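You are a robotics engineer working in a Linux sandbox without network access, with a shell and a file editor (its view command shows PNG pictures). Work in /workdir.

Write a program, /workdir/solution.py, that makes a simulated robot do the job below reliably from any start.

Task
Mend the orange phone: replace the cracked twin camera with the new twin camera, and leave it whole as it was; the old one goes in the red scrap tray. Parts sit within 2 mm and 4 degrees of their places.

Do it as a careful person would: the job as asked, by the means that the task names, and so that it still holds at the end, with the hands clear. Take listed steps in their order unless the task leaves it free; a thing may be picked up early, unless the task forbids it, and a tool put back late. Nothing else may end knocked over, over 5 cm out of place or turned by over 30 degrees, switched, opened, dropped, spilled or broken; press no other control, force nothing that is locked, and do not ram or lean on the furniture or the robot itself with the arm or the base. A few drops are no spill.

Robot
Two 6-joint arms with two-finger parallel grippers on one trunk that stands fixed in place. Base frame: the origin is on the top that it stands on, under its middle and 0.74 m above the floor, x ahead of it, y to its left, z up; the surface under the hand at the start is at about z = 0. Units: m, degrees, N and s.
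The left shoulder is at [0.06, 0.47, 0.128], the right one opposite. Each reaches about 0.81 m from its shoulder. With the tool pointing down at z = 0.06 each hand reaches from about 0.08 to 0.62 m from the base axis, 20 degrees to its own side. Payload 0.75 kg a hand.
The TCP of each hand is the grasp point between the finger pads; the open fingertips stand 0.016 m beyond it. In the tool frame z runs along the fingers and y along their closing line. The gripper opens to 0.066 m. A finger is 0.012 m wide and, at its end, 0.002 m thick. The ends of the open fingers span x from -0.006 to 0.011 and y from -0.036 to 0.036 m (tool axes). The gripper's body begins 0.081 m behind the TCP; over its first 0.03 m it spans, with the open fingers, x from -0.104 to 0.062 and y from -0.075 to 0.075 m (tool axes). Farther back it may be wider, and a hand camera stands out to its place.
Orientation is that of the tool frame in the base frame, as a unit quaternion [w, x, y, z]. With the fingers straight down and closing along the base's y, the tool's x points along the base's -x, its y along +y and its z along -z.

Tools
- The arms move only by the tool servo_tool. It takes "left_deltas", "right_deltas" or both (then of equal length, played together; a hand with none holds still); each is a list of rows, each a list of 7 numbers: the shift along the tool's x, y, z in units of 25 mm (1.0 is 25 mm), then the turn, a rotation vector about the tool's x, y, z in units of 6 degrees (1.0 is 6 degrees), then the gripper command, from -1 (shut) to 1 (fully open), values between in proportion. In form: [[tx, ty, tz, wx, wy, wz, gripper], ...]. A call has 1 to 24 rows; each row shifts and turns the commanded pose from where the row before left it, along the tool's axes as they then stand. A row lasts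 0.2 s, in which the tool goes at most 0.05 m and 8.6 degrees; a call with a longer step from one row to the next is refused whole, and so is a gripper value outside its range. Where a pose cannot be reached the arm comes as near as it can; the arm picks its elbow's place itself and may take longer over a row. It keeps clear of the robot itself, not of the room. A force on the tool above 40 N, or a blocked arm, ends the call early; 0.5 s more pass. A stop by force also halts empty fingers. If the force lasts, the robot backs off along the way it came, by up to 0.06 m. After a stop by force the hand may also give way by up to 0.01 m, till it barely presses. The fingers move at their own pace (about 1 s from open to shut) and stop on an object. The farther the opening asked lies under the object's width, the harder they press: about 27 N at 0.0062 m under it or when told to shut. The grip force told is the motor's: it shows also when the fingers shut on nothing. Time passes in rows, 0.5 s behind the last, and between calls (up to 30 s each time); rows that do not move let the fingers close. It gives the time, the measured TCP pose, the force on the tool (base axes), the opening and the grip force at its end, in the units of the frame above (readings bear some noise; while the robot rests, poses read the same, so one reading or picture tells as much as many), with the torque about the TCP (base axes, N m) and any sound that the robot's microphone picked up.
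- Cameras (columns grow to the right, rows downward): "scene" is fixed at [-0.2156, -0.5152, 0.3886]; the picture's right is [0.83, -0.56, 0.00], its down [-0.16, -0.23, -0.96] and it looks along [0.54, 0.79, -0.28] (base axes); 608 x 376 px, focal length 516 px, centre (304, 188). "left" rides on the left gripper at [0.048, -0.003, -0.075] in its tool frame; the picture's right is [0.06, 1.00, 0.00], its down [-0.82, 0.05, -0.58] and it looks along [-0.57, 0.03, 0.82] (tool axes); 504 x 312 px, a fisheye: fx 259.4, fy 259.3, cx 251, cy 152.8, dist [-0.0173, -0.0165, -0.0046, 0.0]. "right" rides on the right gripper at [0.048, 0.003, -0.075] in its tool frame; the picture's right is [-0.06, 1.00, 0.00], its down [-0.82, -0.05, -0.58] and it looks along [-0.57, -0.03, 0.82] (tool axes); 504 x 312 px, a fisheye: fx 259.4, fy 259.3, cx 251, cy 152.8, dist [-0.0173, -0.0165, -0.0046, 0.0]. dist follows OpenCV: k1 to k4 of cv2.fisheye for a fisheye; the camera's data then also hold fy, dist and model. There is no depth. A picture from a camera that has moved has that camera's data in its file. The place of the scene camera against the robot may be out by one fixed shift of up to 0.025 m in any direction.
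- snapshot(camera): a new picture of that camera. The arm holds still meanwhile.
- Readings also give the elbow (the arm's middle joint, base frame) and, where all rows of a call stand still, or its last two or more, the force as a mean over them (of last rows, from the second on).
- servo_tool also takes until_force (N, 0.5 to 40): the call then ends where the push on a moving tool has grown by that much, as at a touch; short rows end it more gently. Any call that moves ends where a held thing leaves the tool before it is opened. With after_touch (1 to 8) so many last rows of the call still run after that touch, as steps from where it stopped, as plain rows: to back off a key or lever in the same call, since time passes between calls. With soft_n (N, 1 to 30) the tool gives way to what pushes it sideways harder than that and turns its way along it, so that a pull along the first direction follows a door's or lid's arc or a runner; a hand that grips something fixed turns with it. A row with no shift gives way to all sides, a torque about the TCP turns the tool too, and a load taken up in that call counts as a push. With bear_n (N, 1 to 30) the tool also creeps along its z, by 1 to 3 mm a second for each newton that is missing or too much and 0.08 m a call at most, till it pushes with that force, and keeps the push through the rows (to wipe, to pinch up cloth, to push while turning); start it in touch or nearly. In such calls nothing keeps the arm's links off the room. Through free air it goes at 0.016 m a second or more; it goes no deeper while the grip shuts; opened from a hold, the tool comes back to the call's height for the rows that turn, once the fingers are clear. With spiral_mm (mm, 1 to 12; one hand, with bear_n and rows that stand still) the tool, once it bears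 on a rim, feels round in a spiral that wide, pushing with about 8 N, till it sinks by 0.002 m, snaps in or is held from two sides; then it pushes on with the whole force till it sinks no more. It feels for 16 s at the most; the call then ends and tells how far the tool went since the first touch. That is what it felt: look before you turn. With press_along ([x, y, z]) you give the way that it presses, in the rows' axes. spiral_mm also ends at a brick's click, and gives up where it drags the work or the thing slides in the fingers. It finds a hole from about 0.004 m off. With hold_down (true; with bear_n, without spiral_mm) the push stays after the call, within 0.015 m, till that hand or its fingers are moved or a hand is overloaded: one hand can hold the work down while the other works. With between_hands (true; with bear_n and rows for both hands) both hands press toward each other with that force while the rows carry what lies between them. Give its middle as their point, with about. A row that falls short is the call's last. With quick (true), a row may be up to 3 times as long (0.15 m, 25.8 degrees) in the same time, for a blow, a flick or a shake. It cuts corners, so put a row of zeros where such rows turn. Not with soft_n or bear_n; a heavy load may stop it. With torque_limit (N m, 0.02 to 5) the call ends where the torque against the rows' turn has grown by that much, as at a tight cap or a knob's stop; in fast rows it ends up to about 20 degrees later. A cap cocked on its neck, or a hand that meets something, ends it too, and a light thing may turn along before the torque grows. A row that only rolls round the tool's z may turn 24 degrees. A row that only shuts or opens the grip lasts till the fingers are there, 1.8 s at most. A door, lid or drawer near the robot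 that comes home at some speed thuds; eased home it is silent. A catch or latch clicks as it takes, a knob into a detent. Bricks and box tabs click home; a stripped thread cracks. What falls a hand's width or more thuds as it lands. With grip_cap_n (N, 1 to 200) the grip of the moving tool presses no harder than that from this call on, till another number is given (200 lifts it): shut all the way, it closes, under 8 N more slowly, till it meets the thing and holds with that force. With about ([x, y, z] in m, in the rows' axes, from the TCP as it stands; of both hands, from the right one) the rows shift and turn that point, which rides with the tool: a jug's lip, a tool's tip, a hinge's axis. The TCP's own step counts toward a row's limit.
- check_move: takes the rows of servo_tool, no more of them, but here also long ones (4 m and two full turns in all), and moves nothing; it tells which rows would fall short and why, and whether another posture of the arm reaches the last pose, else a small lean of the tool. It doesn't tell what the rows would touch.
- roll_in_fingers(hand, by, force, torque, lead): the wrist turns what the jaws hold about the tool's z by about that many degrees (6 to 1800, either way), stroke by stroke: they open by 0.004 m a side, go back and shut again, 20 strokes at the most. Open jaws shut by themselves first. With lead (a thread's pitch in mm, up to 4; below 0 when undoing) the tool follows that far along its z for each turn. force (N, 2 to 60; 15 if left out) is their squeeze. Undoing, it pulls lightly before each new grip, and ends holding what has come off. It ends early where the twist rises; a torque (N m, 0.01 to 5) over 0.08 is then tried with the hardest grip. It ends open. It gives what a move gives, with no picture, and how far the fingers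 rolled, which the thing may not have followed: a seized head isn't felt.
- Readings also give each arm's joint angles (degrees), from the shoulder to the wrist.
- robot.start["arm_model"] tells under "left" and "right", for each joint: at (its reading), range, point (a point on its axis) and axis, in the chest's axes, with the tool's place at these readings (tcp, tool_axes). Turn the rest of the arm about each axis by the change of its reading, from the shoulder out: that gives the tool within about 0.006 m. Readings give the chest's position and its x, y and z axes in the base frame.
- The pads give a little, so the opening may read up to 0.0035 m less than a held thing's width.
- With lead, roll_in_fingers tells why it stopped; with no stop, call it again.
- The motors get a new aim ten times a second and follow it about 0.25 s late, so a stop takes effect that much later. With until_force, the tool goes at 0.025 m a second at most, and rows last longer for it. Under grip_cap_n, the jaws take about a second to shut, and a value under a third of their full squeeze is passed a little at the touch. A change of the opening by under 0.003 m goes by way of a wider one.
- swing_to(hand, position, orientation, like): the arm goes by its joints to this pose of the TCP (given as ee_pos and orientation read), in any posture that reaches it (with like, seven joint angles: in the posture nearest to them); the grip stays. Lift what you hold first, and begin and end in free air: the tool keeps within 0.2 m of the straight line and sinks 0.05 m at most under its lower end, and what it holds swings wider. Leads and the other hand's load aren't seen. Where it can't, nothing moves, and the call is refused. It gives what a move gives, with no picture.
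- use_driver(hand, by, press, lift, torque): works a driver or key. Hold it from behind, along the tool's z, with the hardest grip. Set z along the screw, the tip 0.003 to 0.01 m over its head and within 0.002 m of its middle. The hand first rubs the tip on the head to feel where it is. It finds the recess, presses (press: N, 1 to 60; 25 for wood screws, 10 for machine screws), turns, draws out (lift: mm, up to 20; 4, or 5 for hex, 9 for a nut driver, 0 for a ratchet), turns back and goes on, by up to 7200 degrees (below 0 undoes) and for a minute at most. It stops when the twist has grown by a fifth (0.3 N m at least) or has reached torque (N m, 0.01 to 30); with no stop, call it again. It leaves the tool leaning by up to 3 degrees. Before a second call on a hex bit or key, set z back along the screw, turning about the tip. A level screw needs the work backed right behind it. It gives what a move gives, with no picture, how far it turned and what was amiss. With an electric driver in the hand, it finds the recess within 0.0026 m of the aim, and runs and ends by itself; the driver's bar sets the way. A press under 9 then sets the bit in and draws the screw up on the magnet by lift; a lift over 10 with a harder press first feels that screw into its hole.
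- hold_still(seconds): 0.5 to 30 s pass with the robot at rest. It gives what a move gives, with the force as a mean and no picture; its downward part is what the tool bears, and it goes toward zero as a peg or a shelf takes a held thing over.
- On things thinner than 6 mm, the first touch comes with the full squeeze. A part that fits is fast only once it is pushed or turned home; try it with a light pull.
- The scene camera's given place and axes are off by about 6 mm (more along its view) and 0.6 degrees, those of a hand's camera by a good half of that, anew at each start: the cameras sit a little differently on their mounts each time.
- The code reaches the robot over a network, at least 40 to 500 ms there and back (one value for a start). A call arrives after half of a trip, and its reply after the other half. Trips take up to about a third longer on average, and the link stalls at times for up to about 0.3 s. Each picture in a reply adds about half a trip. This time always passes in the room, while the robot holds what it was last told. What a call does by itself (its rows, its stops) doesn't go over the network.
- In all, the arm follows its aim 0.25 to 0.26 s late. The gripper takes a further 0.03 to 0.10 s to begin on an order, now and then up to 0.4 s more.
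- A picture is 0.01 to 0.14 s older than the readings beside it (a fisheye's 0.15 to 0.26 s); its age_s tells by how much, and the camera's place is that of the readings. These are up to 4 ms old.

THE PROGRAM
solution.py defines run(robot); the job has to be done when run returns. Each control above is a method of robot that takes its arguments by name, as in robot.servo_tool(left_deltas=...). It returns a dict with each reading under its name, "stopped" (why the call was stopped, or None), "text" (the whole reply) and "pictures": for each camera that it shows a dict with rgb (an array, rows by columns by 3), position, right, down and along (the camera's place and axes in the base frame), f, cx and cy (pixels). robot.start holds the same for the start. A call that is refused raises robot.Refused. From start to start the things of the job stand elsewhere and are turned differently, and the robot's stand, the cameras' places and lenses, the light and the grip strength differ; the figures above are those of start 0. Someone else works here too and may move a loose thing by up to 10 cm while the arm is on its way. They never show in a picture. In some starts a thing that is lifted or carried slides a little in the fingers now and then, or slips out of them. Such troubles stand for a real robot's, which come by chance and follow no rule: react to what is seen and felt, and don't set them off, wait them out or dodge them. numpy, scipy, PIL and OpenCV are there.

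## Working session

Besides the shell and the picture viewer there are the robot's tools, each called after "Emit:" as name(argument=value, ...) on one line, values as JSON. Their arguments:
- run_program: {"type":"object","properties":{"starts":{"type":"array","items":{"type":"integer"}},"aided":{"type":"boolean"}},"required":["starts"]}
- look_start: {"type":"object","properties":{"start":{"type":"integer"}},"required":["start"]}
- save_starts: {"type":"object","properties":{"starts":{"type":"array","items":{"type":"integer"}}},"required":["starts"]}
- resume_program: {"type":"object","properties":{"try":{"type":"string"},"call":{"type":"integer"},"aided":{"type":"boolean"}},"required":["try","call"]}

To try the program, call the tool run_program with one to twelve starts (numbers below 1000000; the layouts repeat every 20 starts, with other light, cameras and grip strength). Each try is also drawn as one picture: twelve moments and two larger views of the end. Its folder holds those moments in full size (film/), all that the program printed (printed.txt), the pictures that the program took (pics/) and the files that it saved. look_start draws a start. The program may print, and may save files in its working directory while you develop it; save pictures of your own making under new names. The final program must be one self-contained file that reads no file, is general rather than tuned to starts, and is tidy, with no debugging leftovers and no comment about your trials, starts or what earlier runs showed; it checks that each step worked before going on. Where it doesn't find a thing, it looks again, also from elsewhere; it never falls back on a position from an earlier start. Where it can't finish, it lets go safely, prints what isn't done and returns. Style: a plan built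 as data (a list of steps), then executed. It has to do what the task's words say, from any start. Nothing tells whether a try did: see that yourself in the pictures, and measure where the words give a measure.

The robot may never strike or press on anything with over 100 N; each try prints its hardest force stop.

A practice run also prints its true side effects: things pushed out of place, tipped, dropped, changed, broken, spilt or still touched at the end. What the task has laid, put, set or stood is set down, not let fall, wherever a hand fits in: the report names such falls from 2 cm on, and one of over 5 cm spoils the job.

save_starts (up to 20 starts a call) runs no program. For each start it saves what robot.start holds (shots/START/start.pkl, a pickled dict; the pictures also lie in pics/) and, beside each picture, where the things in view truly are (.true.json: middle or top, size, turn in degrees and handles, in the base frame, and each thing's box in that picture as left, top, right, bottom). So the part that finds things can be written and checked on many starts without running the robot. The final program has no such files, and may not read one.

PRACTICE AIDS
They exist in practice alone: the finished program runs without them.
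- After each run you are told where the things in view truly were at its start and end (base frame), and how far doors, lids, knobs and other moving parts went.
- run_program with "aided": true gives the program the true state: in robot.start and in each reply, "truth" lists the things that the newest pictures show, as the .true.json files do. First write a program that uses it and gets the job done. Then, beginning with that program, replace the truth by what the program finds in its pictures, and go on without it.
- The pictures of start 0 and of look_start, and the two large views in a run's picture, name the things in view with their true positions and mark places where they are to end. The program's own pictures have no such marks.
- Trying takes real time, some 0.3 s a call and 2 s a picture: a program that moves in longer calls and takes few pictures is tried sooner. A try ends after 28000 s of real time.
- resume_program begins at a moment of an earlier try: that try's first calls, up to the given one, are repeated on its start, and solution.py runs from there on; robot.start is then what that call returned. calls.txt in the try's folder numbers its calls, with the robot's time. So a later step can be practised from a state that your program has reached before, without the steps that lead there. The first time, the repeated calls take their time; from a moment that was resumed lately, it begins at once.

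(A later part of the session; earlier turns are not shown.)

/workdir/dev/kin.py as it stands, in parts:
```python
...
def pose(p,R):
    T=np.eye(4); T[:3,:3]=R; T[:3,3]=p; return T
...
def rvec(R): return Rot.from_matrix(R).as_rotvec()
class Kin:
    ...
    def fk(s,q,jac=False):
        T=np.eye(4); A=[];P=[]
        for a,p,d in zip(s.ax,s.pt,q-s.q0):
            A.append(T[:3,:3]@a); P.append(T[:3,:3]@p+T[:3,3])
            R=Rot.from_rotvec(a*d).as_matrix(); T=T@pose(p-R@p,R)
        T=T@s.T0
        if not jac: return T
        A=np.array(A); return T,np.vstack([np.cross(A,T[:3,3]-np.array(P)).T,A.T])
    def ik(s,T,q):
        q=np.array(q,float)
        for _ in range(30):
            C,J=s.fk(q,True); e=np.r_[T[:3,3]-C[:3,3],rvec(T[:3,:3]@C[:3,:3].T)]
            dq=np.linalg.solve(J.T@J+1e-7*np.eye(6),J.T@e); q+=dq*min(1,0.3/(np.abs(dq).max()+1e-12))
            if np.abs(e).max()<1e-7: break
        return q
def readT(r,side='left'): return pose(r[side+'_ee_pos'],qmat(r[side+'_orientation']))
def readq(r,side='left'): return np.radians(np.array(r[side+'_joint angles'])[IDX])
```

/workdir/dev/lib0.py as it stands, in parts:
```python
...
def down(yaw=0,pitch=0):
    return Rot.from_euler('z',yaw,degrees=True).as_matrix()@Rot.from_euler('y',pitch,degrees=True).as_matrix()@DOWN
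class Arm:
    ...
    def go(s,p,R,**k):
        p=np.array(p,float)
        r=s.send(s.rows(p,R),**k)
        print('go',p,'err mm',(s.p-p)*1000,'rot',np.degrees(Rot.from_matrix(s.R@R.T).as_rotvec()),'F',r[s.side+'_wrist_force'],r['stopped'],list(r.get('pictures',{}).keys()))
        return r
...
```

```bash
cd /workdir; python3 -c "import matplotlib; print(matplotlib.__version__)"; cat > dev/fr1.py <<'E'
import sys; sys.path.insert(0,'dev')
from geo import *
from kin import *
D=pickle.load(open(sys.argv[1]+'/fr.pkl','rb')); K=Kin(D['start'])
for e in D['data']:
    r=e['r']; qr=readq(r); T=readT(r); F=K.fk(qr)
    qc=K.ik(e['C'],qr); qi=K.ik(T,qr); _,J=K.fk(qi,True)
    tau=J.T@np.r_[r['left_wrist_force'],r['left_torque']]
    f=lambda v:' '.join('%6.2f'%x for x in v)
    print(e['tag'],'q',f(np.degrees(qi)),'| c-q',f(np.degrees(qc-qi)),'| tau',f(tau),'| qi-qr',f(np.degrees(qi-qr)))
E
python3 dev/fr1.py runs/004_start0
```

```text
 q  47.14  30.93  68.51  10.43  90.87  46.31 | c-q   0.14   0.67  -0.62   0.56  -0.04   0.09 | tau   0.35   2.07   5.46  -0.51   3.46  -0.04 | qi-qr   0.04   0.03  -0.09   0.03   0.07   0.01
j0 q  48.09  31.09  68.33  10.52  90.80  46.32 | c-q   0.18   0.50  -0.44   0.47   0.03   0.07 | tau   0.66   1.54   5.08  -0.31   3.45   0.02 | qi-qr  -0.01  -0.01   0.03   0.02  -0.00   0.02
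j0 q  49.14  31.16  68.24  10.53  90.82  46.23 | c-q   0.13   0.44  -0.35   0.46   0.01   0.17 | tau   0.56   0.60   3.69  -0.23   2.94  -0.05 | qi-qr   0.04   0.06  -0.06   0.03   0.02  -0.07
j0 q  50.11  31.18  68.26  10.55  90.76  46.38 | c-q   0.16   0.41  -0.36   0.44   0.07   0.02 | tau   0.33   0.94   3.64  -0.30   2.72   0.02 | qi-qr   0.01  -0.02   0.06   0.05  -0.04  -0.02
j0 q  50.50  31.21  68.13  10.58  90.84  46.31 | c-q   0.08   0.39  -0.24   0.41  -0.00   0.08 | tau   0.05  -0.03   2.09  -0.26   1.98  -0.02 | qi-qr  -0.00   0.01  -0.07   0.08   0.04  -0.09
j0 q  50.55  31.19  68.15  10.49  90.75  46.25 | c-q  -0.28   0.41  -0.26   0.50   0.08   0.14 | tau   0.79   0.14   2.13   0.13   1.89   0.04 | qi-qr  -0.05  -0.01  -0.05  -0.01  -0.05   0.05
j0 q  50.04  31.15  68.26  10.53  90.65  46.30 | c-q  -0.26   0.45  -0.37   0.46   0.19   0.10 | tau   0.67   0.16   1.54   0.14   1.43   0.06 | qi-qr   0.04  -0.05   0.06   0.03  -0.05  -0.00
j0 q  49.56  31.19  68.21  10.56  90.62  46.27 | c-q  -0.28   0.41  -0.32   0.43   0.22   0.12 | tau   0.65  -0.58   1.39   0.09   1.71   0.02 | qi-qr  -0.04  -0.01   0.01   0.06  -0.08  -0.03
j0 q  49.08  31.20  68.17  10.51  90.70  46.16 | c-q  -0.31   0.40  -0.28   0.48   0.13   0.24 | tau   0.61  -0.72   0.67   0.20   1.20   0.04 | qi-qr  -0.02   0.00  -0.03  -0.09  -0.00  -0.04
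j0 q  48.43  31.22  68.09  10.70  90.89  46.21 | c-q  -0.15   0.38  -0.19   0.29  -0.06   0.19 | tau   0.67   2.01   5.95  -0.48   3.67  -0.02 | qi-qr   0.03   0.02  -0.01   0.00  -0.01   0.01
j0 q  47.94  31.34  67.87  10.64  91.04  46.09 | c-q  -0.16   0.26   0.02   0.35  -0.21   0.31 | tau   0.23  -0.38   0.76   0.01   1.07   0.03 | qi-qr   0.04   0.04  -0.03  -0.06   0.04  -0.01
j0 q  47.54  31.34  67.91  10.54  90.94  46.27 | c-q  -0.27   0.26  -0.02   0.45  -0.11   0.13 | tau   0.79   0.34   2.66  -0.03   2.23   0.02 | qi-qr   0.04   0.04   0.01  -0.06  -0.06  -0.03
j0 q  47.00  31.35  67.93  10.57  90.89  46.18 | c-q  -0.23   0.25  -0.04   0.42  -0.05   0.22 | tau   0.12  -0.09   2.13  -0.22   2.02   0.02 | qi-qr   0.00  -0.05   0.03  -0.03  -0.11  -0.02
j0 q  46.50  31.40  67.85  10.68  90.96  46.14 | c-q  -0.22   0.20   0.04   0.31  -0.13   0.26 | tau   0.27   0.05   1.83  -0.17   1.58   0.00 | qi-qr  -0.00  -0.00  -0.05   0.08  -0.04  -0.06
j0 q  45.50  31.35  67.92  10.75  90.87  46.16 | c-q  -0.22   0.25  -0.02   0.24  -0.04   0.24 | tau   0.58   0.57   1.95  -0.00   1.44   0.00 | qi-qr  -0.00  -0.05   0.02   0.05  -0.13  -0.04
j0 q  44.61  31.40  67.84  10.69  90.97  46.33 | c-q  -0.33   0.20   0.06   0.30  -0.14   0.07 | tau   0.66  -0.21   1.16   0.09   1.13  -0.03 | qi-qr   0.01  -0.00   0.04  -0.01  -0.03  -0.07
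j0 q  44.38  31.47  67.74  10.84  91.03  46.33 | c-q  -0.10   0.13   0.16   0.15  -0.20   0.06 | tau   0.59  -0.53   0.85   0.05   1.12   0.01 | qi-qr  -0.02   0.07  -0.06   0.04   0.13  -0.07
j0 q  44.70  31.40  67.85  10.70  90.94  46.42 | c-q   0.07   0.20   0.04   0.29  -0.11  -0.02 | tau   0.24  -0.32   0.83   0.12   0.98  -0.02 | qi-qr   0.00  -0.00   0.05   0.00   0.04   0.02
j0 q  45.14  31.39  67.93  10.75  90.83  46.49 | c-q   0.13   0.21  -0.04   0.24   0.01  -0.09 | tau  -0.75  -0.94  -0.06  -0.45   0.72   0.01 | qi-qr   0.04  -0.01   0.13   0.05  -0.07  -0.01
j0 q  45.58  31.44  67.81  10.71  90.94  46.49 | c-q   0.19   0.16   0.08   0.28  -0.11  -0.09 | tau   0.15  -0.55   0.27  -0.09   0.79  -0.02 | qi-qr  -0.02   0.04   0.01  -0.09   0.04  -0.01
j0 q  46.05  31.49  67.79  10.83  90.94  46.48 | c-q   0.23   0.11   0.10   0.16  -0.11  -0.09 | tau  -0.65  -0.90  -0.16  -0.19   0.50   0.04 | qi-qr   0.05   0.09  -0.11   0.03   0.04  -0.02
j0 q  46.64  31.52  67.76  10.65  90.97  46.51 | c-q   0.14   0.08   0.13   0.34  -0.14  -0.12 | tau  -0.36   0.53   2.12  -0.47   1.61  -0.05 | qi-qr   0.04   0.02  -0.04  -0.05   0.07   0.01
j0 q  47.11  31.49  67.83  10.69  90.89  46.50 | c-q   0.17   0.11   0.06   0.30  -0.06  -0.11 | tau   0.33  -0.42   1.24  -0.14   1.53  -0.03 | qi-qr   0.01  -0.01   0.03  -0.01  -0.01   0.00
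j1 q  47.19  32.10  67.74  10.65  90.93  46.54 | c-q   0.09   0.50   0.15   0.34  -0.10  -0.14 | tau  -0.09  -0.10   2.24  -0.19   1.91  -0.01 | qi-qr  -0.01   0.00  -0.06  -0.05   0.03   0.04
j1 q  47.22  33.31  67.77  10.69  90.85  46.45 | c-q   0.05   0.29   0.13   0.30  -0.02  -0.05 | tau   0.15   1.12   4.17  -0.36   2.71  -0.03 | qi-qr   0.02   0.01  -0.03  -0.01  -0.05  -0.05
j1 q  47.26  33.99  67.76  10.64  90.90  46.55 | c-q   0.02   0.61   0.14   0.35  -0.07  -0.15 | tau  -0.49  -1.31  -0.20  -0.03   0.85   0.03 | qi-qr   0.06  -0.01  -0.04  -0.06   0.00   0.05
j1 q  47.26  34.59  67.71  10.68  90.84  46.61 | c-q   0.01   0.31   0.19   0.31  -0.01  -0.21 | tau   0.04  -0.13   2.61  -0.18   2.05  -0.04 | qi-qr   0.06   0.09  -0.09  -0.02   0.04   0.11
j1 q  47.26  34.64  67.73  10.68  90.92  46.61 | c-q   0.01  -0.05   0.16   0.31  -0.09  -0.21 | tau  -0.07  -0.63  -0.07  -0.08   0.56   0.01 | qi-qr   0.06   0.04  -0.07  -0.02   0.02   0.11
j1 q  47.27  34.66  67.70  10.68  90.93  46.62 | c-q   0.00  -0.56   0.19   0.31  -0.10  -0.22 | tau   0.26   1.31   2.34  -0.15   1.15   0.02 | qi-qr   0.07   0.06  -0.10  -0.02   0.03   0.12
j1 q  47.27  34.62  67.74  10.68  90.94  46.62 | c-q   0.00  -1.02   0.16   0.31  -0.11  -0.22 | tau   0.05   1.08   0.77  -0.05   0.05  -0.05 | qi-qr   0.07   0.02   0.04  -0.02  -0.06   0.12
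j1 q  47.28  34.65  67.62  10.69  91.02  46.64 | c-q  -0.00  -1.55   0.27   0.30  -0.19  -0.25 | tau  -0.21   2.56   2.52  -0.32   0.50  -0.02 | qi-qr  -0.02   0.05  -0.08  -0.01   0.02   0.14
j1 q  47.30  34.64  67.53  10.69  91.11  46.68 | c-q  -0.03  -2.05   0.36   0.30  -0.28  -0.29 | tau  -0.77   1.20  -2.07  -0.31  -2.18   0.01 | qi-qr   0.00   0.04  -0.07  -0.01   0.11   0.08
j1 q  47.27  34.08  67.68  10.73  90.97  46.55 | c-q   0.01  -1.98   0.22   0.26  -0.13  -0.16 | tau  -0.57   1.39  -2.32  -0.16  -2.51  -0.03 | qi-qr  -0.03  -0.02   0.08   0.03  -0.03  -0.05
j1 q  47.31  33.45  67.65  10.71  90.81  46.52 | c-q  -0.03  -1.86   0.24   0.28   0.02  -0.13 | tau  -0.64  -0.64  -5.69   0.19  -4.21  -0.00 | qi-qr   0.01  -0.05   0.05   0.01  -0.09  -0.08
j1 q  47.28  33.35  67.40  10.70  91.32  46.57 | c-q  -0.00  -2.26   0.49   0.29  -0.49  -0.18 | tau  -0.50   1.67  -1.49  -0.21  -2.11  -0.02 | qi-qr  -0.02   0.05  -0.10   0.00   0.02  -0.03
j1 q  47.32  32.87  67.48  10.68  91.06  46.52 | c-q  -0.04  -2.27   0.41   0.31  -0.23  -0.12 | tau  -0.46   2.49  -0.45  -0.28  -2.06   0.03 | qi-qr   0.02   0.07  -0.12  -0.02   0.06  -0.08
j1 q  47.33  31.69  67.43  10.64  91.14  46.66 | c-q  -0.06  -2.10   0.47   0.35  -0.30  -0.26 | tau  -0.32   1.49  -1.70  -0.03  -2.21  -0.06 | qi-qr   0.03   0.09  -0.07  -0.06   0.04   0.06
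j1 q  47.33  30.77  67.39  10.69  91.21  46.63 | c-q  -0.05  -2.18   0.51   0.30  -0.37  -0.24 | tau  -0.28   1.15  -2.46  -0.01  -2.74   0.00 | qi-qr   0.03   0.07  -0.11  -0.01   0.11   0.03
j1 q  47.29  30.49  67.53  10.75  91.09  46.59 | c-q  -0.01  -1.89   0.36   0.24  -0.26  -0.19 | tau  -0.78   0.50  -3.09  -0.12  -2.78   0.02 | qi-qr  -0.01  -0.01  -0.07   0.05  -0.01  -0.01
j1 q  47.31  30.46  67.65  10.67  90.93  46.59 | c-q  -0.04  -1.36   0.25   0.32  -0.10  -0.20 | tau  -1.20  -1.03  -4.99   0.07  -3.41  -0.01 | qi-qr   0.01   0.06  -0.05  -0.03   0.03  -0.01
j1 q  47.30  30.46  67.73  10.74  90.77  46.56 | c-q  -0.03  -0.86   0.16   0.25   0.06  -0.16 | tau  -0.95  -0.81  -3.62  -0.02  -2.46  -0.03 | qi-qr   0.00   0.06  -0.07   0.04  -0.03  -0.04
j1 q  47.34  30.45  67.78  10.67  90.64  46.59 | c-q  -0.07  -0.35   0.12   0.32   0.19  -0.19 | tau  -0.39  -2.07  -3.85   0.20  -1.84  -0.02 | qi-qr   0.04   0.05  -0.12  -0.03   0.04  -0.01
j1 q  47.35  30.44  67.80  10.57  90.74  46.38 | c-q  -0.08   0.16   0.09   0.42   0.10   0.02 | tau  -0.40  -0.33   0.86  -0.12   0.61   0.00 | qi-qr   0.05   0.04  -0.10  -0.03   0.14  -0.02
j1 q  47.35  30.40  67.90  10.58  90.67  46.48 | c-q  -0.07   0.69  -0.00   0.41   0.17  -0.08 | tau  -0.60  -1.44  -0.27  -0.07   0.76  -0.03 | qi-qr   0.05   0.00  -0.00  -0.02   0.07   0.08
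j1 q  47.31  31.06  67.84  10.61  90.73  46.50 | c-q  -0.03   0.54   0.06   0.38   0.10  -0.11 | tau   0.09  -1.17   0.25   0.15   1.00  -0.01 | qi-qr   0.01   0.06  -0.06   0.01   0.13   0.10
j2 q  47.32  31.31  68.25  10.63  90.71  46.45 | c-q  -0.04   0.29   0.64   0.36   0.12  -0.05 | tau  -0.21  -2.27  -2.41   0.17  -0.92  -0.01 | qi-qr   0.02   0.01  -0.05   0.03   0.01   0.05
j2 q  47.36  31.25  69.33  10.59  90.60  46.39 | c-q  -0.08   0.35   0.56   0.40   0.23   0.01 | tau  -0.40  -1.66  -1.20  -0.04  -0.25  -0.01 | qi-qr   0.06  -0.05   0.03  -0.01  -0.10  -0.01
j2 q  47.36  31.33  69.94  10.63  90.73  46.44 | c-q  -0.08   0.27   0.96   0.36   0.10  -0.05 | tau  -0.31  -2.09  -1.87  -0.04  -0.72  -0.01 | qi-qr   0.06  -0.07   0.04   0.03  -0.07   0.04
j2 q  47.33  31.42  70.70  10.74  90.78  46.44 | c-q  -0.05   0.17   0.49   0.25   0.06  -0.05 | tau  -0.53  -2.39  -2.65  -0.03  -0.58  -0.02 | qi-qr   0.03   0.02   0.00   0.14   0.08   0.04
j2 q  47.37  31.44  70.77  10.66  90.77  46.37 | c-q  -0.10   0.15   0.12   0.33   0.06   0.02 | tau   0.52  -0.19   0.95   0.00   0.71  -0.01 | qi-qr   0.07   0.04  -0.03   0.06   0.07  -0.03
j2 q  47.38  31.50  70.33  10.57  90.90  46.43 | c-q  -0.10   0.10   0.06   0.42  -0.07  -0.04 | tau   1.03   1.79   5.53  -0.23   3.30  -0.01 | qi-qr   0.08   0.10  -0.17  -0.03   0.10   0.03
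j2 q  47.35  31.44  70.11  10.64  90.94  46.43 | c-q  -0.08   0.15  -0.21   0.35  -0.10  -0.04 | tau   0.56   1.53   4.48  -0.20   3.15   0.03 | qi-qr  -0.05   0.04   0.01   0.04  -0.06   0.03
j2 q  47.34  31.50  69.41  10.69  91.01  46.37 | c-q  -0.07   0.10  -0.02   0.30  -0.18   0.03 | tau   0.67   1.52   5.54  -0.26   3.58   0.00 | qi-qr  -0.06   0.00   0.01   0.09   0.01  -0.03
j2 q  47.33  31.55  68.99  10.67  91.05  46.39 | c-q  -0.05   0.05  -0.09   0.32  -0.22   0.00 | tau   0.49   2.40   5.57  -0.40   3.37   0.01 | qi-qr  -0.07   0.05  -0.11   0.07   0.05  -0.01
j2 q  47.36  31.50  68.15  10.65  91.13  46.40 | c-q  -0.09   0.10   0.25   0.34  -0.29  -0.01 | tau   0.85   1.69   5.46  -0.24   3.38  -0.02 | qi-qr  -0.04   0.00  -0.05   0.05   0.03   0.00
j2 q  47.34  31.48  68.16  10.72  91.05  46.37 | c-q  -0.06   0.12  -0.27   0.27  -0.22   0.03 | tau   0.37   2.00   4.94  -0.40   3.25  -0.01 | qi-qr  -0.06  -0.02   0.06   0.12  -0.05  -0.03
j2 q  47.37  31.57  67.39  10.61  91.16  46.37 | c-q  -0.09   0.03   0.00   0.38  -0.33   0.03 | tau   0.48   1.69   4.27  -0.13   3.00   0.01 | qi-qr  -0.03   0.07  -0.11   0.01   0.06  -0.03
j2 q  47.39  31.58  66.72  10.60  91.16  46.45 | c-q  -0.11   0.02   0.17   0.39  -0.33  -0.05 | tau   0.99   1.33   5.18  -0.09   3.49   0.01 | qi-qr  -0.01   0.08  -0.08   0.00   0.06   0.05
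j2 q  47.39  31.59  65.88  10.56  91.18  46.41 | c-q  -0.11   0.01   0.01   0.43  -0.35  -0.02 | tau   0.48   2.16   5.29  -0.26   3.27  -0.00 | qi-qr  -0.01   0.09  -0.12  -0.04   0.08   0.01
j2 q  47.43  31.59  65.05  10.54  91.19  46.42 | c-q  -0.15   0.01  -0.16   0.45  -0.36  -0.02 | tau  -0.03   1.82   4.12  -0.37   2.69   0.03 | qi-qr   0.03  -0.01  -0.05  -0.06   0.09   0.02
j2 q  47.41  31.56  65.05  10.61  91.13  46.39 | c-q  -0.13   0.04  -0.16   0.38  -0.30   0.01 | tau   0.33   1.52   3.23  -0.12   2.15   0.01 | qi-qr   0.01  -0.04  -0.05   0.01   0.03  -0.01
j2 q  47.40  31.59  65.00  10.61  91.15  46.39 | c-q  -0.13   0.00   0.39   0.38  -0.32   0.00 | tau  -0.23  -1.88  -1.88   0.05  -0.41   0.03 | qi-qr   0.00  -0.01  -0.00   0.01   0.05  -0.01
j2 q  47.38  31.65  65.23  10.78  91.20  46.34 | c-q  -0.11  -0.05   0.67   0.21  -0.37   0.05 | tau  -0.17  -2.09  -2.97   0.13  -1.27   0.03 | qi-qr  -0.02   0.05  -0.07   0.08   0.10  -0.06
j2 q  47.40  31.67  65.94  10.65  91.10  46.51 | c-q  -0.12  -0.08   0.45   0.34  -0.26  -0.12 | tau  -0.27  -2.16  -3.26   0.34  -1.35  -0.02 | qi-qr  -0.00   0.07  -0.16  -0.05   0.10   0.11
j2 q  47.39  31.60  66.36  10.65  90.93  46.34 | c-q  -0.11   0.00   0.53   0.34  -0.10   0.05 | tau  -0.60  -2.05  -2.92   0.15  -1.36  -0.05 | qi-qr  -0.01  -0.00   0.06   0.05  -0.07  -0.06
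j2 q  47.41  31.61  66.60  10.59  91.07  46.47 | c-q  -0.14  -0.01   0.79   0.40  -0.24  -0.08 | tau  -0.46  -1.55  -1.36   0.03  -0.63  -0.01 | qi-qr   0.01   0.01  -0.00  -0.01   0.07   0.07
j2 q  47.44  31.64  67.54  10.54  90.85  46.39 | c-q  -0.16  -0.04   0.36   0.45  -0.02   0.00 | tau  -0.15  -1.99  -2.57   0.19  -0.94   0.05 | qi-qr   0.04   0.04  -0.06  -0.06  -0.05  -0.01
j3 q  47.42  31.59  67.64  11.29  90.85  46.54 | c-q  -0.14   0.00   0.25   0.70  -0.02  -0.15 | tau   0.33  -0.60  -0.13  -0.02   0.02  -0.04 | qi-qr   0.02  -0.01   0.04  -0.01  -0.05   0.04
j3 q  47.44  31.64  67.60  12.36  90.91  46.49 | c-q  -0.16  -0.04   0.30   0.63  -0.08  -0.09 | tau   0.01  -0.40  -0.16  -0.10  -0.02   0.05 | qi-qr   0.04   0.04  -0.00  -0.04  -0.09   0.09
j3 q  47.42  31.67  67.55  13.41  91.15  46.42 | c-q  -0.15  -0.08   0.35   0.58  -0.32  -0.03 | tau   0.89   0.86   3.17  -0.13   1.98   0.03 | qi-qr   0.02   0.07  -0.05  -0.09   0.05   0.02
j3 q  47.38  31.67  67.55  13.57  91.16  46.37 | c-q  -0.10  -0.07   0.34   0.72  -0.33   0.02 | tau   0.55   1.82   4.79  -0.51   2.81  -0.02 | qi-qr  -0.02   0.07  -0.05   0.07  -0.04  -0.03
j3 q  47.38  31.71  67.45  13.57  91.21  46.39 | c-q  -0.11  -0.11   0.44   0.42  -0.38   0.01 | tau   0.63   0.45   2.46  -0.15   1.74   0.01 | qi-qr  -0.02   0.01  -0.05   0.07   0.01  -0.01
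j3 q  47.38  31.71  67.46  13.41  91.20  46.39 | c-q  -0.11  -0.12   0.43   0.08  -0.37  -0.00 | tau   0.24  -0.82  -0.01   0.27   0.54   0.01 | qi-qr  -0.02   0.01  -0.04   0.01   0.00   0.09
j3 q  47.42  31.72  67.46  13.08  91.21  46.34 | c-q  -0.15  -0.12   0.43  -0.09  -0.38   0.05 | tau   0.89   0.70   2.46   0.22   1.67   0.04 | qi-qr   0.02   0.02  -0.04  -0.12   0.01   0.04
j3 q  47.37  31.68  67.49  12.34  91.16  46.34 | c-q  -0.09  -0.08   0.40   0.15  -0.33   0.06 | tau   0.26   0.05   1.03   0.06   0.81  -0.05 | qi-qr  -0.03  -0.02  -0.01   0.04  -0.04   0.04
j3 q  47.40  31.67  67.51  12.02  91.14  46.39 | c-q  -0.13  -0.08   0.38  -0.03  -0.31   0.00 | tau  -0.23  -1.11  -0.77   0.17   0.07   0.05 | qi-qr   0.00  -0.03   0.01  -0.08  -0.06   0.09
j3 q  47.36  31.74  67.47  11.35  91.15  46.28 | c-q  -0.09  -0.14   0.42   0.14  -0.32   0.11 | tau   0.29   0.23   1.19   0.09   0.83  -0.01 | qi-qr  -0.04   0.04  -0.03   0.05  -0.05  -0.02
j3 q  47.38  31.68  67.57  11.11  91.03  46.30 | c-q  -0.10  -0.09   0.33  -0.12  -0.20   0.09 | tau  -0.09   0.12   1.39  -0.06   1.07  -0.00 | qi-qr  -0.02  -0.02   0.07   0.01  -0.17  -0.00
j3 q  47.40  31.72  67.67  10.30  90.74  46.35 | c-q  -0.13  -0.12   0.22   0.19   0.10   0.05 | tau  -0.69  -1.95  -3.31   0.14  -1.43  -0.03 | qi-qr   0.00   0.02  -0.03  -0.00  -0.06   0.05
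j3 q  47.39  31.69  67.74  10.13  90.70  46.33 | c-q  -0.11  -0.10   0.16  -0.14   0.13   0.06 | tau  -0.72  -1.11  -1.34  -0.03  -0.59   0.03 | qi-qr  -0.01  -0.01   0.04   0.03  -0.10   0.03
j3 q  47.40  31.74  67.72   8.76  90.94  46.47 | c-q  -0.12  -0.14   0.17   0.23  -0.11  -0.07 | tau   0.09   1.03   3.03  -0.12   1.72   0.00 | qi-qr  -0.00  -0.06   0.02  -0.04  -0.06   0.07
j3 q  47.42  31.81  67.59   7.96  91.03  46.56 | c-q  -0.15  -0.21   0.31   0.03  -0.20  -0.17 | tau   0.24  -0.65  -0.42   0.24   0.21   0.01 | qi-qr   0.02   0.01  -0.11  -0.04   0.03   0.06
j3 q  47.41  31.81  67.60   7.96  91.01  46.54 | c-q  -0.13  -0.21   0.29   0.03  -0.18  -0.15 | tau   0.35  -0.40   0.01   0.29   0.43   0.02 | qi-qr   0.01   0.01  -0.10  -0.04   0.01   0.04
j3 q  47.37  31.82  67.59   8.12  91.01  46.49 | c-q  -0.09  -0.23   0.30   0.37  -0.18  -0.10 | tau   0.07   1.31   2.85  -0.34   1.40   0.00 | qi-qr  -0.03   0.02  -0.11   0.02   0.01  -0.01
j3 q  47.37  31.84  67.56   8.51  91.11  46.36 | c-q  -0.09  -0.24   0.34   0.48  -0.28   0.04 | tau   0.53   0.79   2.17  -0.11   1.26   0.02 | qi-qr  -0.03   0.04  -0.04   0.01   0.11  -0.04
j3 q  47.38  31.70  67.77   9.00  90.84  46.42 | c-q  -0.11  -0.11   0.12   0.49  -0.01  -0.03 | tau   0.24   0.46   2.04  -0.19   1.32   0.03 | qi-qr  -0.02  -0.10   0.17   0.00  -0.16   0.12
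j3 q  47.35  31.83  67.53   9.56  91.03  46.37 | c-q  -0.07  -0.23   0.36   0.43  -0.20   0.02 | tau   0.31   1.01   2.77  -0.21   1.68   0.03 | qi-qr  -0.05   0.03  -0.07  -0.04   0.03   0.07
j3 q  47.36  31.74  67.68  10.05  90.96  46.34 | c-q  -0.09  -0.14   0.21   0.44  -0.13   0.05 | tau  -0.15  -0.56  -0.39  -0.10   0.02   0.02 | qi-qr  -0.04  -0.06   0.08  -0.05  -0.04   0.04
j3 q  47.41  31.87  67.50  10.47  91.08  46.38 | c-q  -0.14  -0.27   0.40   0.52  -0.25   0.02 | tau  -0.42  -0.60  -0.50  -0.21  -0.05   0.03 | qi-qr   0.01   0.07  -0.10  -0.03   0.08   0.08
j4 q  47.35  31.82  67.68  10.63  91.28  46.31 | c-q  -0.08  -0.22   0.21   0.36   0.55   0.09 | tau  -0.40  -1.46  -2.82   0.19  -1.89  -0.04 | qi-qr  -0.05   0.02  -0.02   0.03  -0.02   0.01
j4 q  47.37  31.81  67.74  10.52  92.53  46.45 | c-q  -0.10  -0.21   0.15   0.47   0.30  -0.05 | tau  -0.05  -0.48  -0.56   0.13  -0.51  -0.01 | qi-qr  -0.03   0.01   0.04  -0.08   0.03  -0.05
j4 q  47.39  31.85  67.69  10.71  93.52  46.43 | c-q  -0.12  -0.25   0.21   0.28   0.31  -0.04 | tau   0.14  -0.16  -0.08  -0.06  -0.31   0.01 | qi-qr  -0.01   0.05  -0.01  -0.09   0.02  -0.07
j4 q  47.35  31.88  67.58  10.72  94.24  46.46 | c-q  -0.07  -0.28   0.31   0.27  -0.11  -0.07 | tau   0.31   1.12   2.70  -0.06   1.36  -0.05 | qi-qr  -0.05   0.08  -0.12   0.02   0.14  -0.04
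j4 q  47.32  31.83  67.66  10.80  93.97  46.52 | c-q  -0.04  -0.23   0.23   0.19  -0.14  -0.12 | tau  -0.61  -1.14  -2.14  -0.02  -0.87  -0.02 | qi-qr  -0.08   0.03  -0.04   0.10  -0.03   0.02
j4 q  47.34  31.82  67.73  10.81  93.91  46.53 | c-q  -0.07  -0.23   0.17   0.18  -0.57  -0.13 | tau   0.25   0.15   0.94   0.00   1.02   0.03 | qi-qr  -0.06   0.02   0.03   0.11   0.01   0.03
j4 q  47.37  31.84  67.69  10.72  93.36  46.51 | c-q  -0.09  -0.25   0.20   0.27  -0.53  -0.11 | tau   0.05   0.19   1.13  -0.01   1.15  -0.01 | qi-qr  -0.03   0.04  -0.01   0.02  -0.04   0.01
j4 q  47.36  31.90  67.58  10.70  92.91  46.58 | c-q  -0.09  -0.30   0.31   0.29  -0.58  -0.19 | tau   0.14   0.09   0.86   0.11   1.01   0.04 | qi-qr  -0.04   0.10  -0.12   0.00   0.11   0.08
j4 q  47.36  31.86  67.65  10.67  92.25  46.40 | c-q  -0.09  -0.26   0.25   0.32  -0.42  -0.01 | tau   0.11  -0.01   0.66   0.15   0.86   0.02 | qi-qr  -0.04   0.06  -0.05  -0.03   0.05  -0.10
j4 q  47.33  31.88  67.64  10.73  91.50  46.41 | c-q  -0.06  -0.28   0.25   0.26  -0.16  -0.02 | tau  -0.77  -2.27  -3.09   0.07  -1.09   0.02 | qi-qr  -0.07   0.08  -0.06   0.03  -0.00  -0.09
j4 q  47.36  31.83  67.73  10.65  91.22  46.42 | c-q  -0.09  -0.23   0.16   0.34  -0.38  -0.03 | tau  -0.09  -0.12  -0.29  -0.02   0.12   0.05 | qi-qr  -0.04   0.03   0.03  -0.05  -0.08  -0.08
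j4 q  47.40  31.89  67.69  10.63  90.36  46.49 | c-q  -0.12  -0.29   0.20   0.36  -0.03  -0.10 | tau  -0.26  -1.40  -2.65   0.25  -1.20   0.06 | qi-qr  -0.00   0.09  -0.01  -0.07  -0.04   0.09
j4 q  47.36  31.86  67.76  10.70  90.08  46.42 | c-q  -0.09  -0.27   0.14   0.29  -0.25  -0.03 | tau  -0.12   0.00   0.43  -0.12   0.65   0.03 | qi-qr  -0.04   0.06   0.06   0.00  -0.12   0.02
j4 q  47.37  31.82  67.83  10.68  89.08  46.45 | c-q  -0.09  -0.22   0.07   0.31  -0.25  -0.05 | tau   0.20  -0.02   0.35   0.14   0.55   0.00 | qi-qr  -0.03  -0.08   0.13  -0.02  -0.12   0.05
j4 q  47.36  31.81  67.78  10.66  88.16  46.48 | c-q  -0.08  -0.21   0.12   0.33  -0.33  -0.08 | tau  -0.06   0.05   0.37   0.06   0.58   0.03 | qi-qr  -0.04  -0.09   0.08  -0.04  -0.04   0.08
j4 q  47.36  31.81  67.79  10.66  88.14  46.47 | c-q  -0.08  -0.22   0.10   0.33  -0.31  -0.08 | tau   0.02  -0.70  -0.10   0.00   0.49   0.01 | qi-qr  -0.04  -0.09   0.09  -0.04  -0.06   0.07
j4 q  47.36  31.81  67.79  10.66  88.14  46.47 | c-q  -0.08  -0.22   0.10   0.33   0.19  -0.08 | tau   0.09  -1.15  -1.65   0.06  -0.84   0.05 | qi-qr  -0.04  -0.09  -0.01  -0.04  -0.06   0.07
j4 q  47.36  31.93  67.73  10.75  88.49  46.49 | c-q  -0.08  -0.33   0.17   0.24   0.34  -0.10 | tau  -0.14  -0.95  -1.35  -0.06  -0.93  -0.01 | qi-qr  -0.04   0.03  -0.07  -0.05  -0.01   0.09
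j4 q  47.36  31.81  67.85  10.68  88.89  46.54 | c-q  -0.09  -0.22   0.04   0.31   0.45  -0.15 | tau  -0.03   0.06   0.49  -0.00   0.08   0.00 | qi-qr  -0.04  -0.09   0.05  -0.02  -0.11   0.04
j4 q  47.39  31.93  67.68  10.53  89.59  46.53 | c-q  -0.11  -0.33   0.21   0.46   0.24  -0.14 | tau  -0.32  -0.03   0.18  -0.09  -0.14  -0.01 | qi-qr  -0.01   0.03  -0.12  -0.07   0.09  -0.07
j4 q  47.36  31.90  67.75  10.71  89.88  46.51 | c-q  -0.08  -0.30   0.14   0.28   0.45  -0.12 | tau   0.07  -0.64  -1.40   0.05  -1.14  -0.01 | qi-qr  -0.04   0.00  -0.05   0.01  -0.02  -0.09
j4 q  47.35  31.93  67.72  10.55  90.55  46.46 | c-q  -0.07  -0.33   0.18   0.44   0.29  -0.07 | tau   0.17   0.66   0.97   0.04   0.15   0.03 | qi-qr  -0.05   0.03  -0.08  -0.05   0.05   0.06
j5 q  47.35  31.96  67.68  10.80  90.98  47.17 | c-q  -0.07  -0.36   0.22   0.19  -0.15   0.22 | tau   0.57   1.57   3.92  -0.29   2.20  -0.00 | qi-qr   0.05   0.06  -0.12  -0.00   0.08  -0.03
j5 q  47.31  31.89  67.78  10.88  90.87  48.05 | c-q  -0.04  -0.29   0.11   0.11  -0.04   0.35 | tau  -0.08   0.40   1.46  -0.11   0.91  -0.05 | qi-qr   0.01  -0.01  -0.02   0.08  -0.03   0.05
j5 q  47.35  31.90  67.73  10.73  90.90  49.02 | c-q  -0.07  -0.31   0.16   0.26  -0.07   0.37 | tau  -0.26   0.92   2.34  -0.32   1.37  -0.04 | qi-qr   0.05   0.00  -0.07  -0.07  -0.00   0.02
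j5 q  47.34  31.95  67.65  10.69  90.97  49.49 | c-q  -0.06  -0.35   0.24   0.30  -0.14   0.21 | tau   0.13   1.61   3.31  -0.17   1.63  -0.04 | qi-qr   0.04   0.05  -0.05  -0.01   0.07  -0.01
j5 q  47.38  31.90  67.70  10.61  90.90  49.53 | c-q  -0.10  -0.31   0.20   0.38  -0.06  -0.13 | tau   0.16   1.31   3.17  -0.17   1.69  -0.01 | qi-qr  -0.02   0.00  -0.00  -0.09  -0.00   0.03
j5 q  47.37  31.91  67.68  10.66  90.85  49.16 | c-q  -0.09  -0.31   0.21   0.33  -0.02  -0.27 | tau  -0.31  -1.01  -1.97   0.11  -0.85   0.03 | qi-qr  -0.03   0.01  -0.02  -0.04  -0.05  -0.04
j5 q  47.37  31.87  67.74  10.70  90.79  48.81 | c-q  -0.09  -0.27   0.16   0.29   0.04  -0.41 | tau  -0.41  -1.24  -1.79   0.06  -0.54   0.01 | qi-qr  -0.03  -0.03   0.04   0.00  -0.01   0.01
j5 q  47.42  31.94  67.62  10.57  90.96  48.31 | c-q  -0.15  -0.34   0.28   0.42  -0.12  -0.42 | tau  -0.33  -0.95  -1.05   0.02  -0.15   0.06 | qi-qr   0.02   0.04  -0.08  -0.13   0.06   0.01
j5 q  47.39  31.96  67.59  10.67  91.02  47.59 | c-q  -0.12  -0.37   0.31   0.32  -0.19  -0.19 | tau   0.32   1.57   3.79  -0.33   2.06   0.05 | qi-qr  -0.01   0.06  -0.11  -0.03   0.12  -0.01
j5 q  47.40  31.91  67.66  10.63  90.87  47.23 | c-q  -0.12  -0.31   0.23   0.36  -0.04  -0.34 | tau  -0.00  -0.63  -1.48   0.19  -0.62   0.02 | qi-qr  -0.00   0.01  -0.04  -0.07   0.07   0.13
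j5 q  47.38  31.93  67.64  10.68  90.98  46.87 | c-q  -0.10  -0.34   0.25   0.31  -0.15  -0.48 | tau   0.57   1.51   3.94  -0.22   2.20   0.03 | qi-qr  -0.02   0.03  -0.06  -0.02   0.08  -0.03
j5 q  47.37  31.95  67.62  10.69  90.96  46.17 | c-q  -0.10  -0.36   0.27   0.30  -0.13  -0.28 | tau  -0.05  -1.27  -1.73   0.24  -0.47   0.02 | qi-qr  -0.03   0.05  -0.08  -0.01   0.06  -0.03
j5 q  47.42  31.97  67.60  10.59  90.92  45.88 | c-q  -0.15  -0.37   0.29   0.40  -0.08  -0.49 | tau  -0.24  -0.91  -1.68   0.12  -0.63   0.01 | qi-qr   0.02   0.07  -0.10  -0.11   0.12   0.08
j5 q  47.38  31.89  67.80  10.71  90.67  44.64 | c-q  -0.10  -0.29   0.10   0.28   0.16  -0.24 | tau  -1.01  -1.80  -3.66   0.07  -1.84   0.04 | qi-qr  -0.02  -0.01   0.10   0.01  -0.03   0.04
j5 q  47.43  31.93  67.76  10.56  90.99  43.80 | c-q  -0.15  -0.33   0.13   0.43  -0.15  -0.41 | tau   0.60   0.22   1.23   0.20   0.77   0.04 | qi-qr   0.03   0.03  -0.04  -0.14   0.09   0.10
j5 q  47.38  31.95  67.75  10.69  91.01  43.51 | c-q  -0.10  -0.35   0.14   0.30  -0.18  -0.11 | tau  -0.09  -0.74  -0.75   0.09  -0.00   0.03 | qi-qr  -0.02   0.05  -0.05  -0.01   0.11  -0.09
j5 q  47.40  32.00  67.68  10.64  90.92  43.76 | c-q  -0.12  -0.40   0.21   0.35  -0.09   0.14 | tau  -0.23  -1.69  -3.05   0.14  -1.36  -0.00 | qi-qr  -0.00   0.10  -0.12  -0.06   0.12   0.06
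j5 q  47.38  31.91  67.84  10.74  90.76  43.94 | c-q  -0.10  -0.31   0.05   0.25   0.07   0.45 | tau   0.41   1.37   2.81  -0.27   1.38  -0.02 | qi-qr  -0.02   0.01   0.04   0.04  -0.04  -0.06
j5 q  47.37  31.99  67.68  10.75  90.82  44.99 | c-q  -0.10  -0.39   0.21   0.24   0.01  -0.09 | tau   0.36   1.58   3.29  -0.11   1.64  -0.05 | qi-qr  -0.03   0.09  -0.12   0.05   0.02  -0.01
j5 q  47.36  32.00  67.65  10.75  90.85  44.98 | c-q  -0.09  -0.40   0.25   0.24  -0.02   0.41 | tau   0.32   0.31   1.18   0.02   0.73  -0.02 | qi-qr  -0.04   0.10  -0.05   0.05   0.05  -0.02
j5 q  47.35  32.00  67.66  10.71  90.85  45.55 | c-q  -0.08  -0.40   0.23   0.28  -0.02   0.34 | tau  -0.43  -0.60  -0.70  -0.04  -0.37  -0.05 | qi-qr  -0.05   0.10  -0.04   0.01   0.05  -0.05
j5 q  47.37  31.99  67.67  10.73  90.84  45.68 | c-q  -0.09  -0.39   0.22   0.26  -0.00   0.71 | tau   0.15  -0.56  -1.09   0.04  -0.74  -0.03 | qi-qr  -0.03   0.09  -0.13   0.03   0.04  -0.02Traceback (most recent call last):
  File "<string>", line 1, in <module>
    import matplotlib; print(matplotlib.__version__)
    ^^^^^^^^^^^^^^^^^
ModuleNotFoundError: No module named 'matplotlib'
```

```bash
cd /workdir; cat dev/lib0.py dev/kin.py > solution.py; cat >> solution.py <<'E'
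def run(robot):
    K=Kin(robot.start); b=Arm(robot,'right')
    b.go([0.25,-0.35,0.25],down())
    r=b.last; C=readT(r); q=K.ik(C,readq(r)); data=[]
    st={'C':C,'r':r}
    def path(Ts,tag='',pic=False,x=None):
        rows=[]
        for T in Ts:
            C=st['C']; rows.append([float(v) for v in np.r_[C[:3,:3].T@(T[:3,3]-C[:3,3])/0.025,np.degrees(rvec(C[:3,:3].T@T[:3,:3]))/6,1]]); st['C']=T
        r=robot.servo_tool(left_deltas=rows)
        e={'C':T,'r':{k:v for k,v in r.items() if k not in('pictures','truth')},'tag':tag,'x':x}
        data.append(e); st['r']=r
    T=pose([0.38,0.1,0.10],down(0,0)); q1=K.ik(T,q)
    path([K.fk(q+(q1-q)*k/12) for k in range(1,13)])
    mid=np.radians([-0.03,-0.8,0.25,0.3,0,0]); half=np.radians([0.2,1.3,0.35,0.3,0.35,0.35])
    def now(): return K.ik(readT(st['r']),readq(st['r']))
    for j in [1,2,0,4,3]:
        e=np.eye(6)[j]
        c=now()+mid; path([K.fk(c)],'centre')
        for sg in (1,-1):
            c=now()+mid
            for k in range(16):
                path([K.fk(c+sg*e*(half[j]*0.8+np.radians(0.07*k)))],f'ramp{j}',x=sg*(np.degrees(half[j])*0.8+0.07*k))
            c=now()+mid; path([K.fk(c)],'centre')
            path([K.fk(c)],'wait')
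        for sg in (1,-1):
            for A in [0,0.1,0.2,0.3,0.4,0.5,0.6,0.8,1.0,0.3,0.3,0.3]:
                c=now()+mid
                path([K.fk(c+sg*e*(half[j]+np.radians(A))),K.fk(c)],f'pulse{j}',x=sg*(np.degrees(half[j])+A))
    pickle.dump({'start':robot.start,'data':data},open('fr.pkl','wb'))
E
cat > dev/fr2.py <<'E'
import sys; sys.path.insert(0,'dev')
from geo import *
from kin import *
D=pickle.load(open(sys.argv[1]+'/fr.pkl','rb')); K=Kin(D['start'])
prev=None
for e in D['data']:
    r=e['r']; qr=readq(r); T=readT(r)
    qc=K.ik(e['C'],qr); qi=K.ik(T,qr); _,J=K.fk(qi,True)
    f=lambda v:' '.join('%5.2f'%x for x in v)
    if prev is not None:
        dp=T[:3,3]-prev[:3,3]; j=int(e['tag'][-1]) if e['tag'][-1].isdigit() else 1
        v=J[:3,j]; d=dp@v/(v@v)
        print('%-7s %5.2f'%(e['tag'],e['x'] or 0),'step %6.3f'%np.degrees(d),'c-q %5.2f'%np.degrees(qc-qi)[j],'dp',f(dp*1000),'F',r['left_wrist_force'])
    prev=T
E
```

```text
(no output)
```

Emit:
run_program(starts=[0], aided=true)

```text
start 0: the program ran to its end; ended at 324 s after 307 calls; force stops 0; side effects: none; picture: runs/005_start0/film.png
truly, at the start (base frame, m): new twin camera middle [0.19, 0.245, 0.019], turned -65.0 degrees; orange phone cover middle [0.35, 0.1, 0.031], turned -90.0 degrees; cracked twin camera middle [0.397, 0.1, 0.022], turned -90.0 degrees; scrap top [0.31, -0.055, 0.004], turned -90.0 degrees; red scrap tray middle [0.31, -0.055, 0.011], turned -90.0 degrees; camera leaflet middle [0.576, 0.083, 0.133], turned -89.0 degrees; camera rest middle [0.19, 0.245, 0.008], turned -65.0 degrees; front shell middle [0.395, -0.288, 0.019], turned -90.0 degrees; rubber keypad middle [0.27, -0.288, 0.017], turned -90.0 degrees; front parts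 board middle [0.35, -0.335, 0.008], turned -90.0 degrees; logic board middle [0.395, -0.382, 0.017], turned -90.0 degrees; small display middle [0.27, -0.382, 0.017], turned -90.0 degrees
truly, at the end (base frame, m): new twin camera middle [0.19, 0.245, 0.019], turned -65.0 degrees; orange phone cover middle [0.35, 0.1, 0.031], turned -90.0 degrees; cracked twin camera middle [0.397, 0.1, 0.022], turned -90.0 degrees; scrap top [0.31, -0.055, 0.004], turned -90.0 degrees; red scrap tray middle [0.31, -0.055, 0.011], turned -90.0 degrees; camera rest middle [0.19, 0.245, 0.008], turned -65.0 degrees; camera leaflet middle [0.576, 0.083, 0.133], turned -89.0 degrees; small display middle [0.27, -0.382, 0.017], turned -90.0 degrees; rubber keypad middle [0.27, -0.288, 0.017], turned -90.0 degrees; front parts board middle [0.35, -0.335, 0.008], turned -90.0 degrees; logic board middle [0.395, -0.382, 0.017], turned -90.0 degrees; front shell middle [0.395, -0.288, 0.019], turned -90.0 degrees; slim battery middle [0.27, -0.647, 0.018], turned -90.0 degrees; keypad phone leaflet middle [0.609, -0.52, 0.133], turned -90.0 degrees; rear parts board middle [0.35, -0.705, 0.008], turned -90.0 degrees
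go [ 0.25 -0.35  0.25] err mm [ 3.2  3.8 -1.1] rot [ 0.3438 -0.1146 -0.1146] F [9.1, 6.2, 5.0] None []
```

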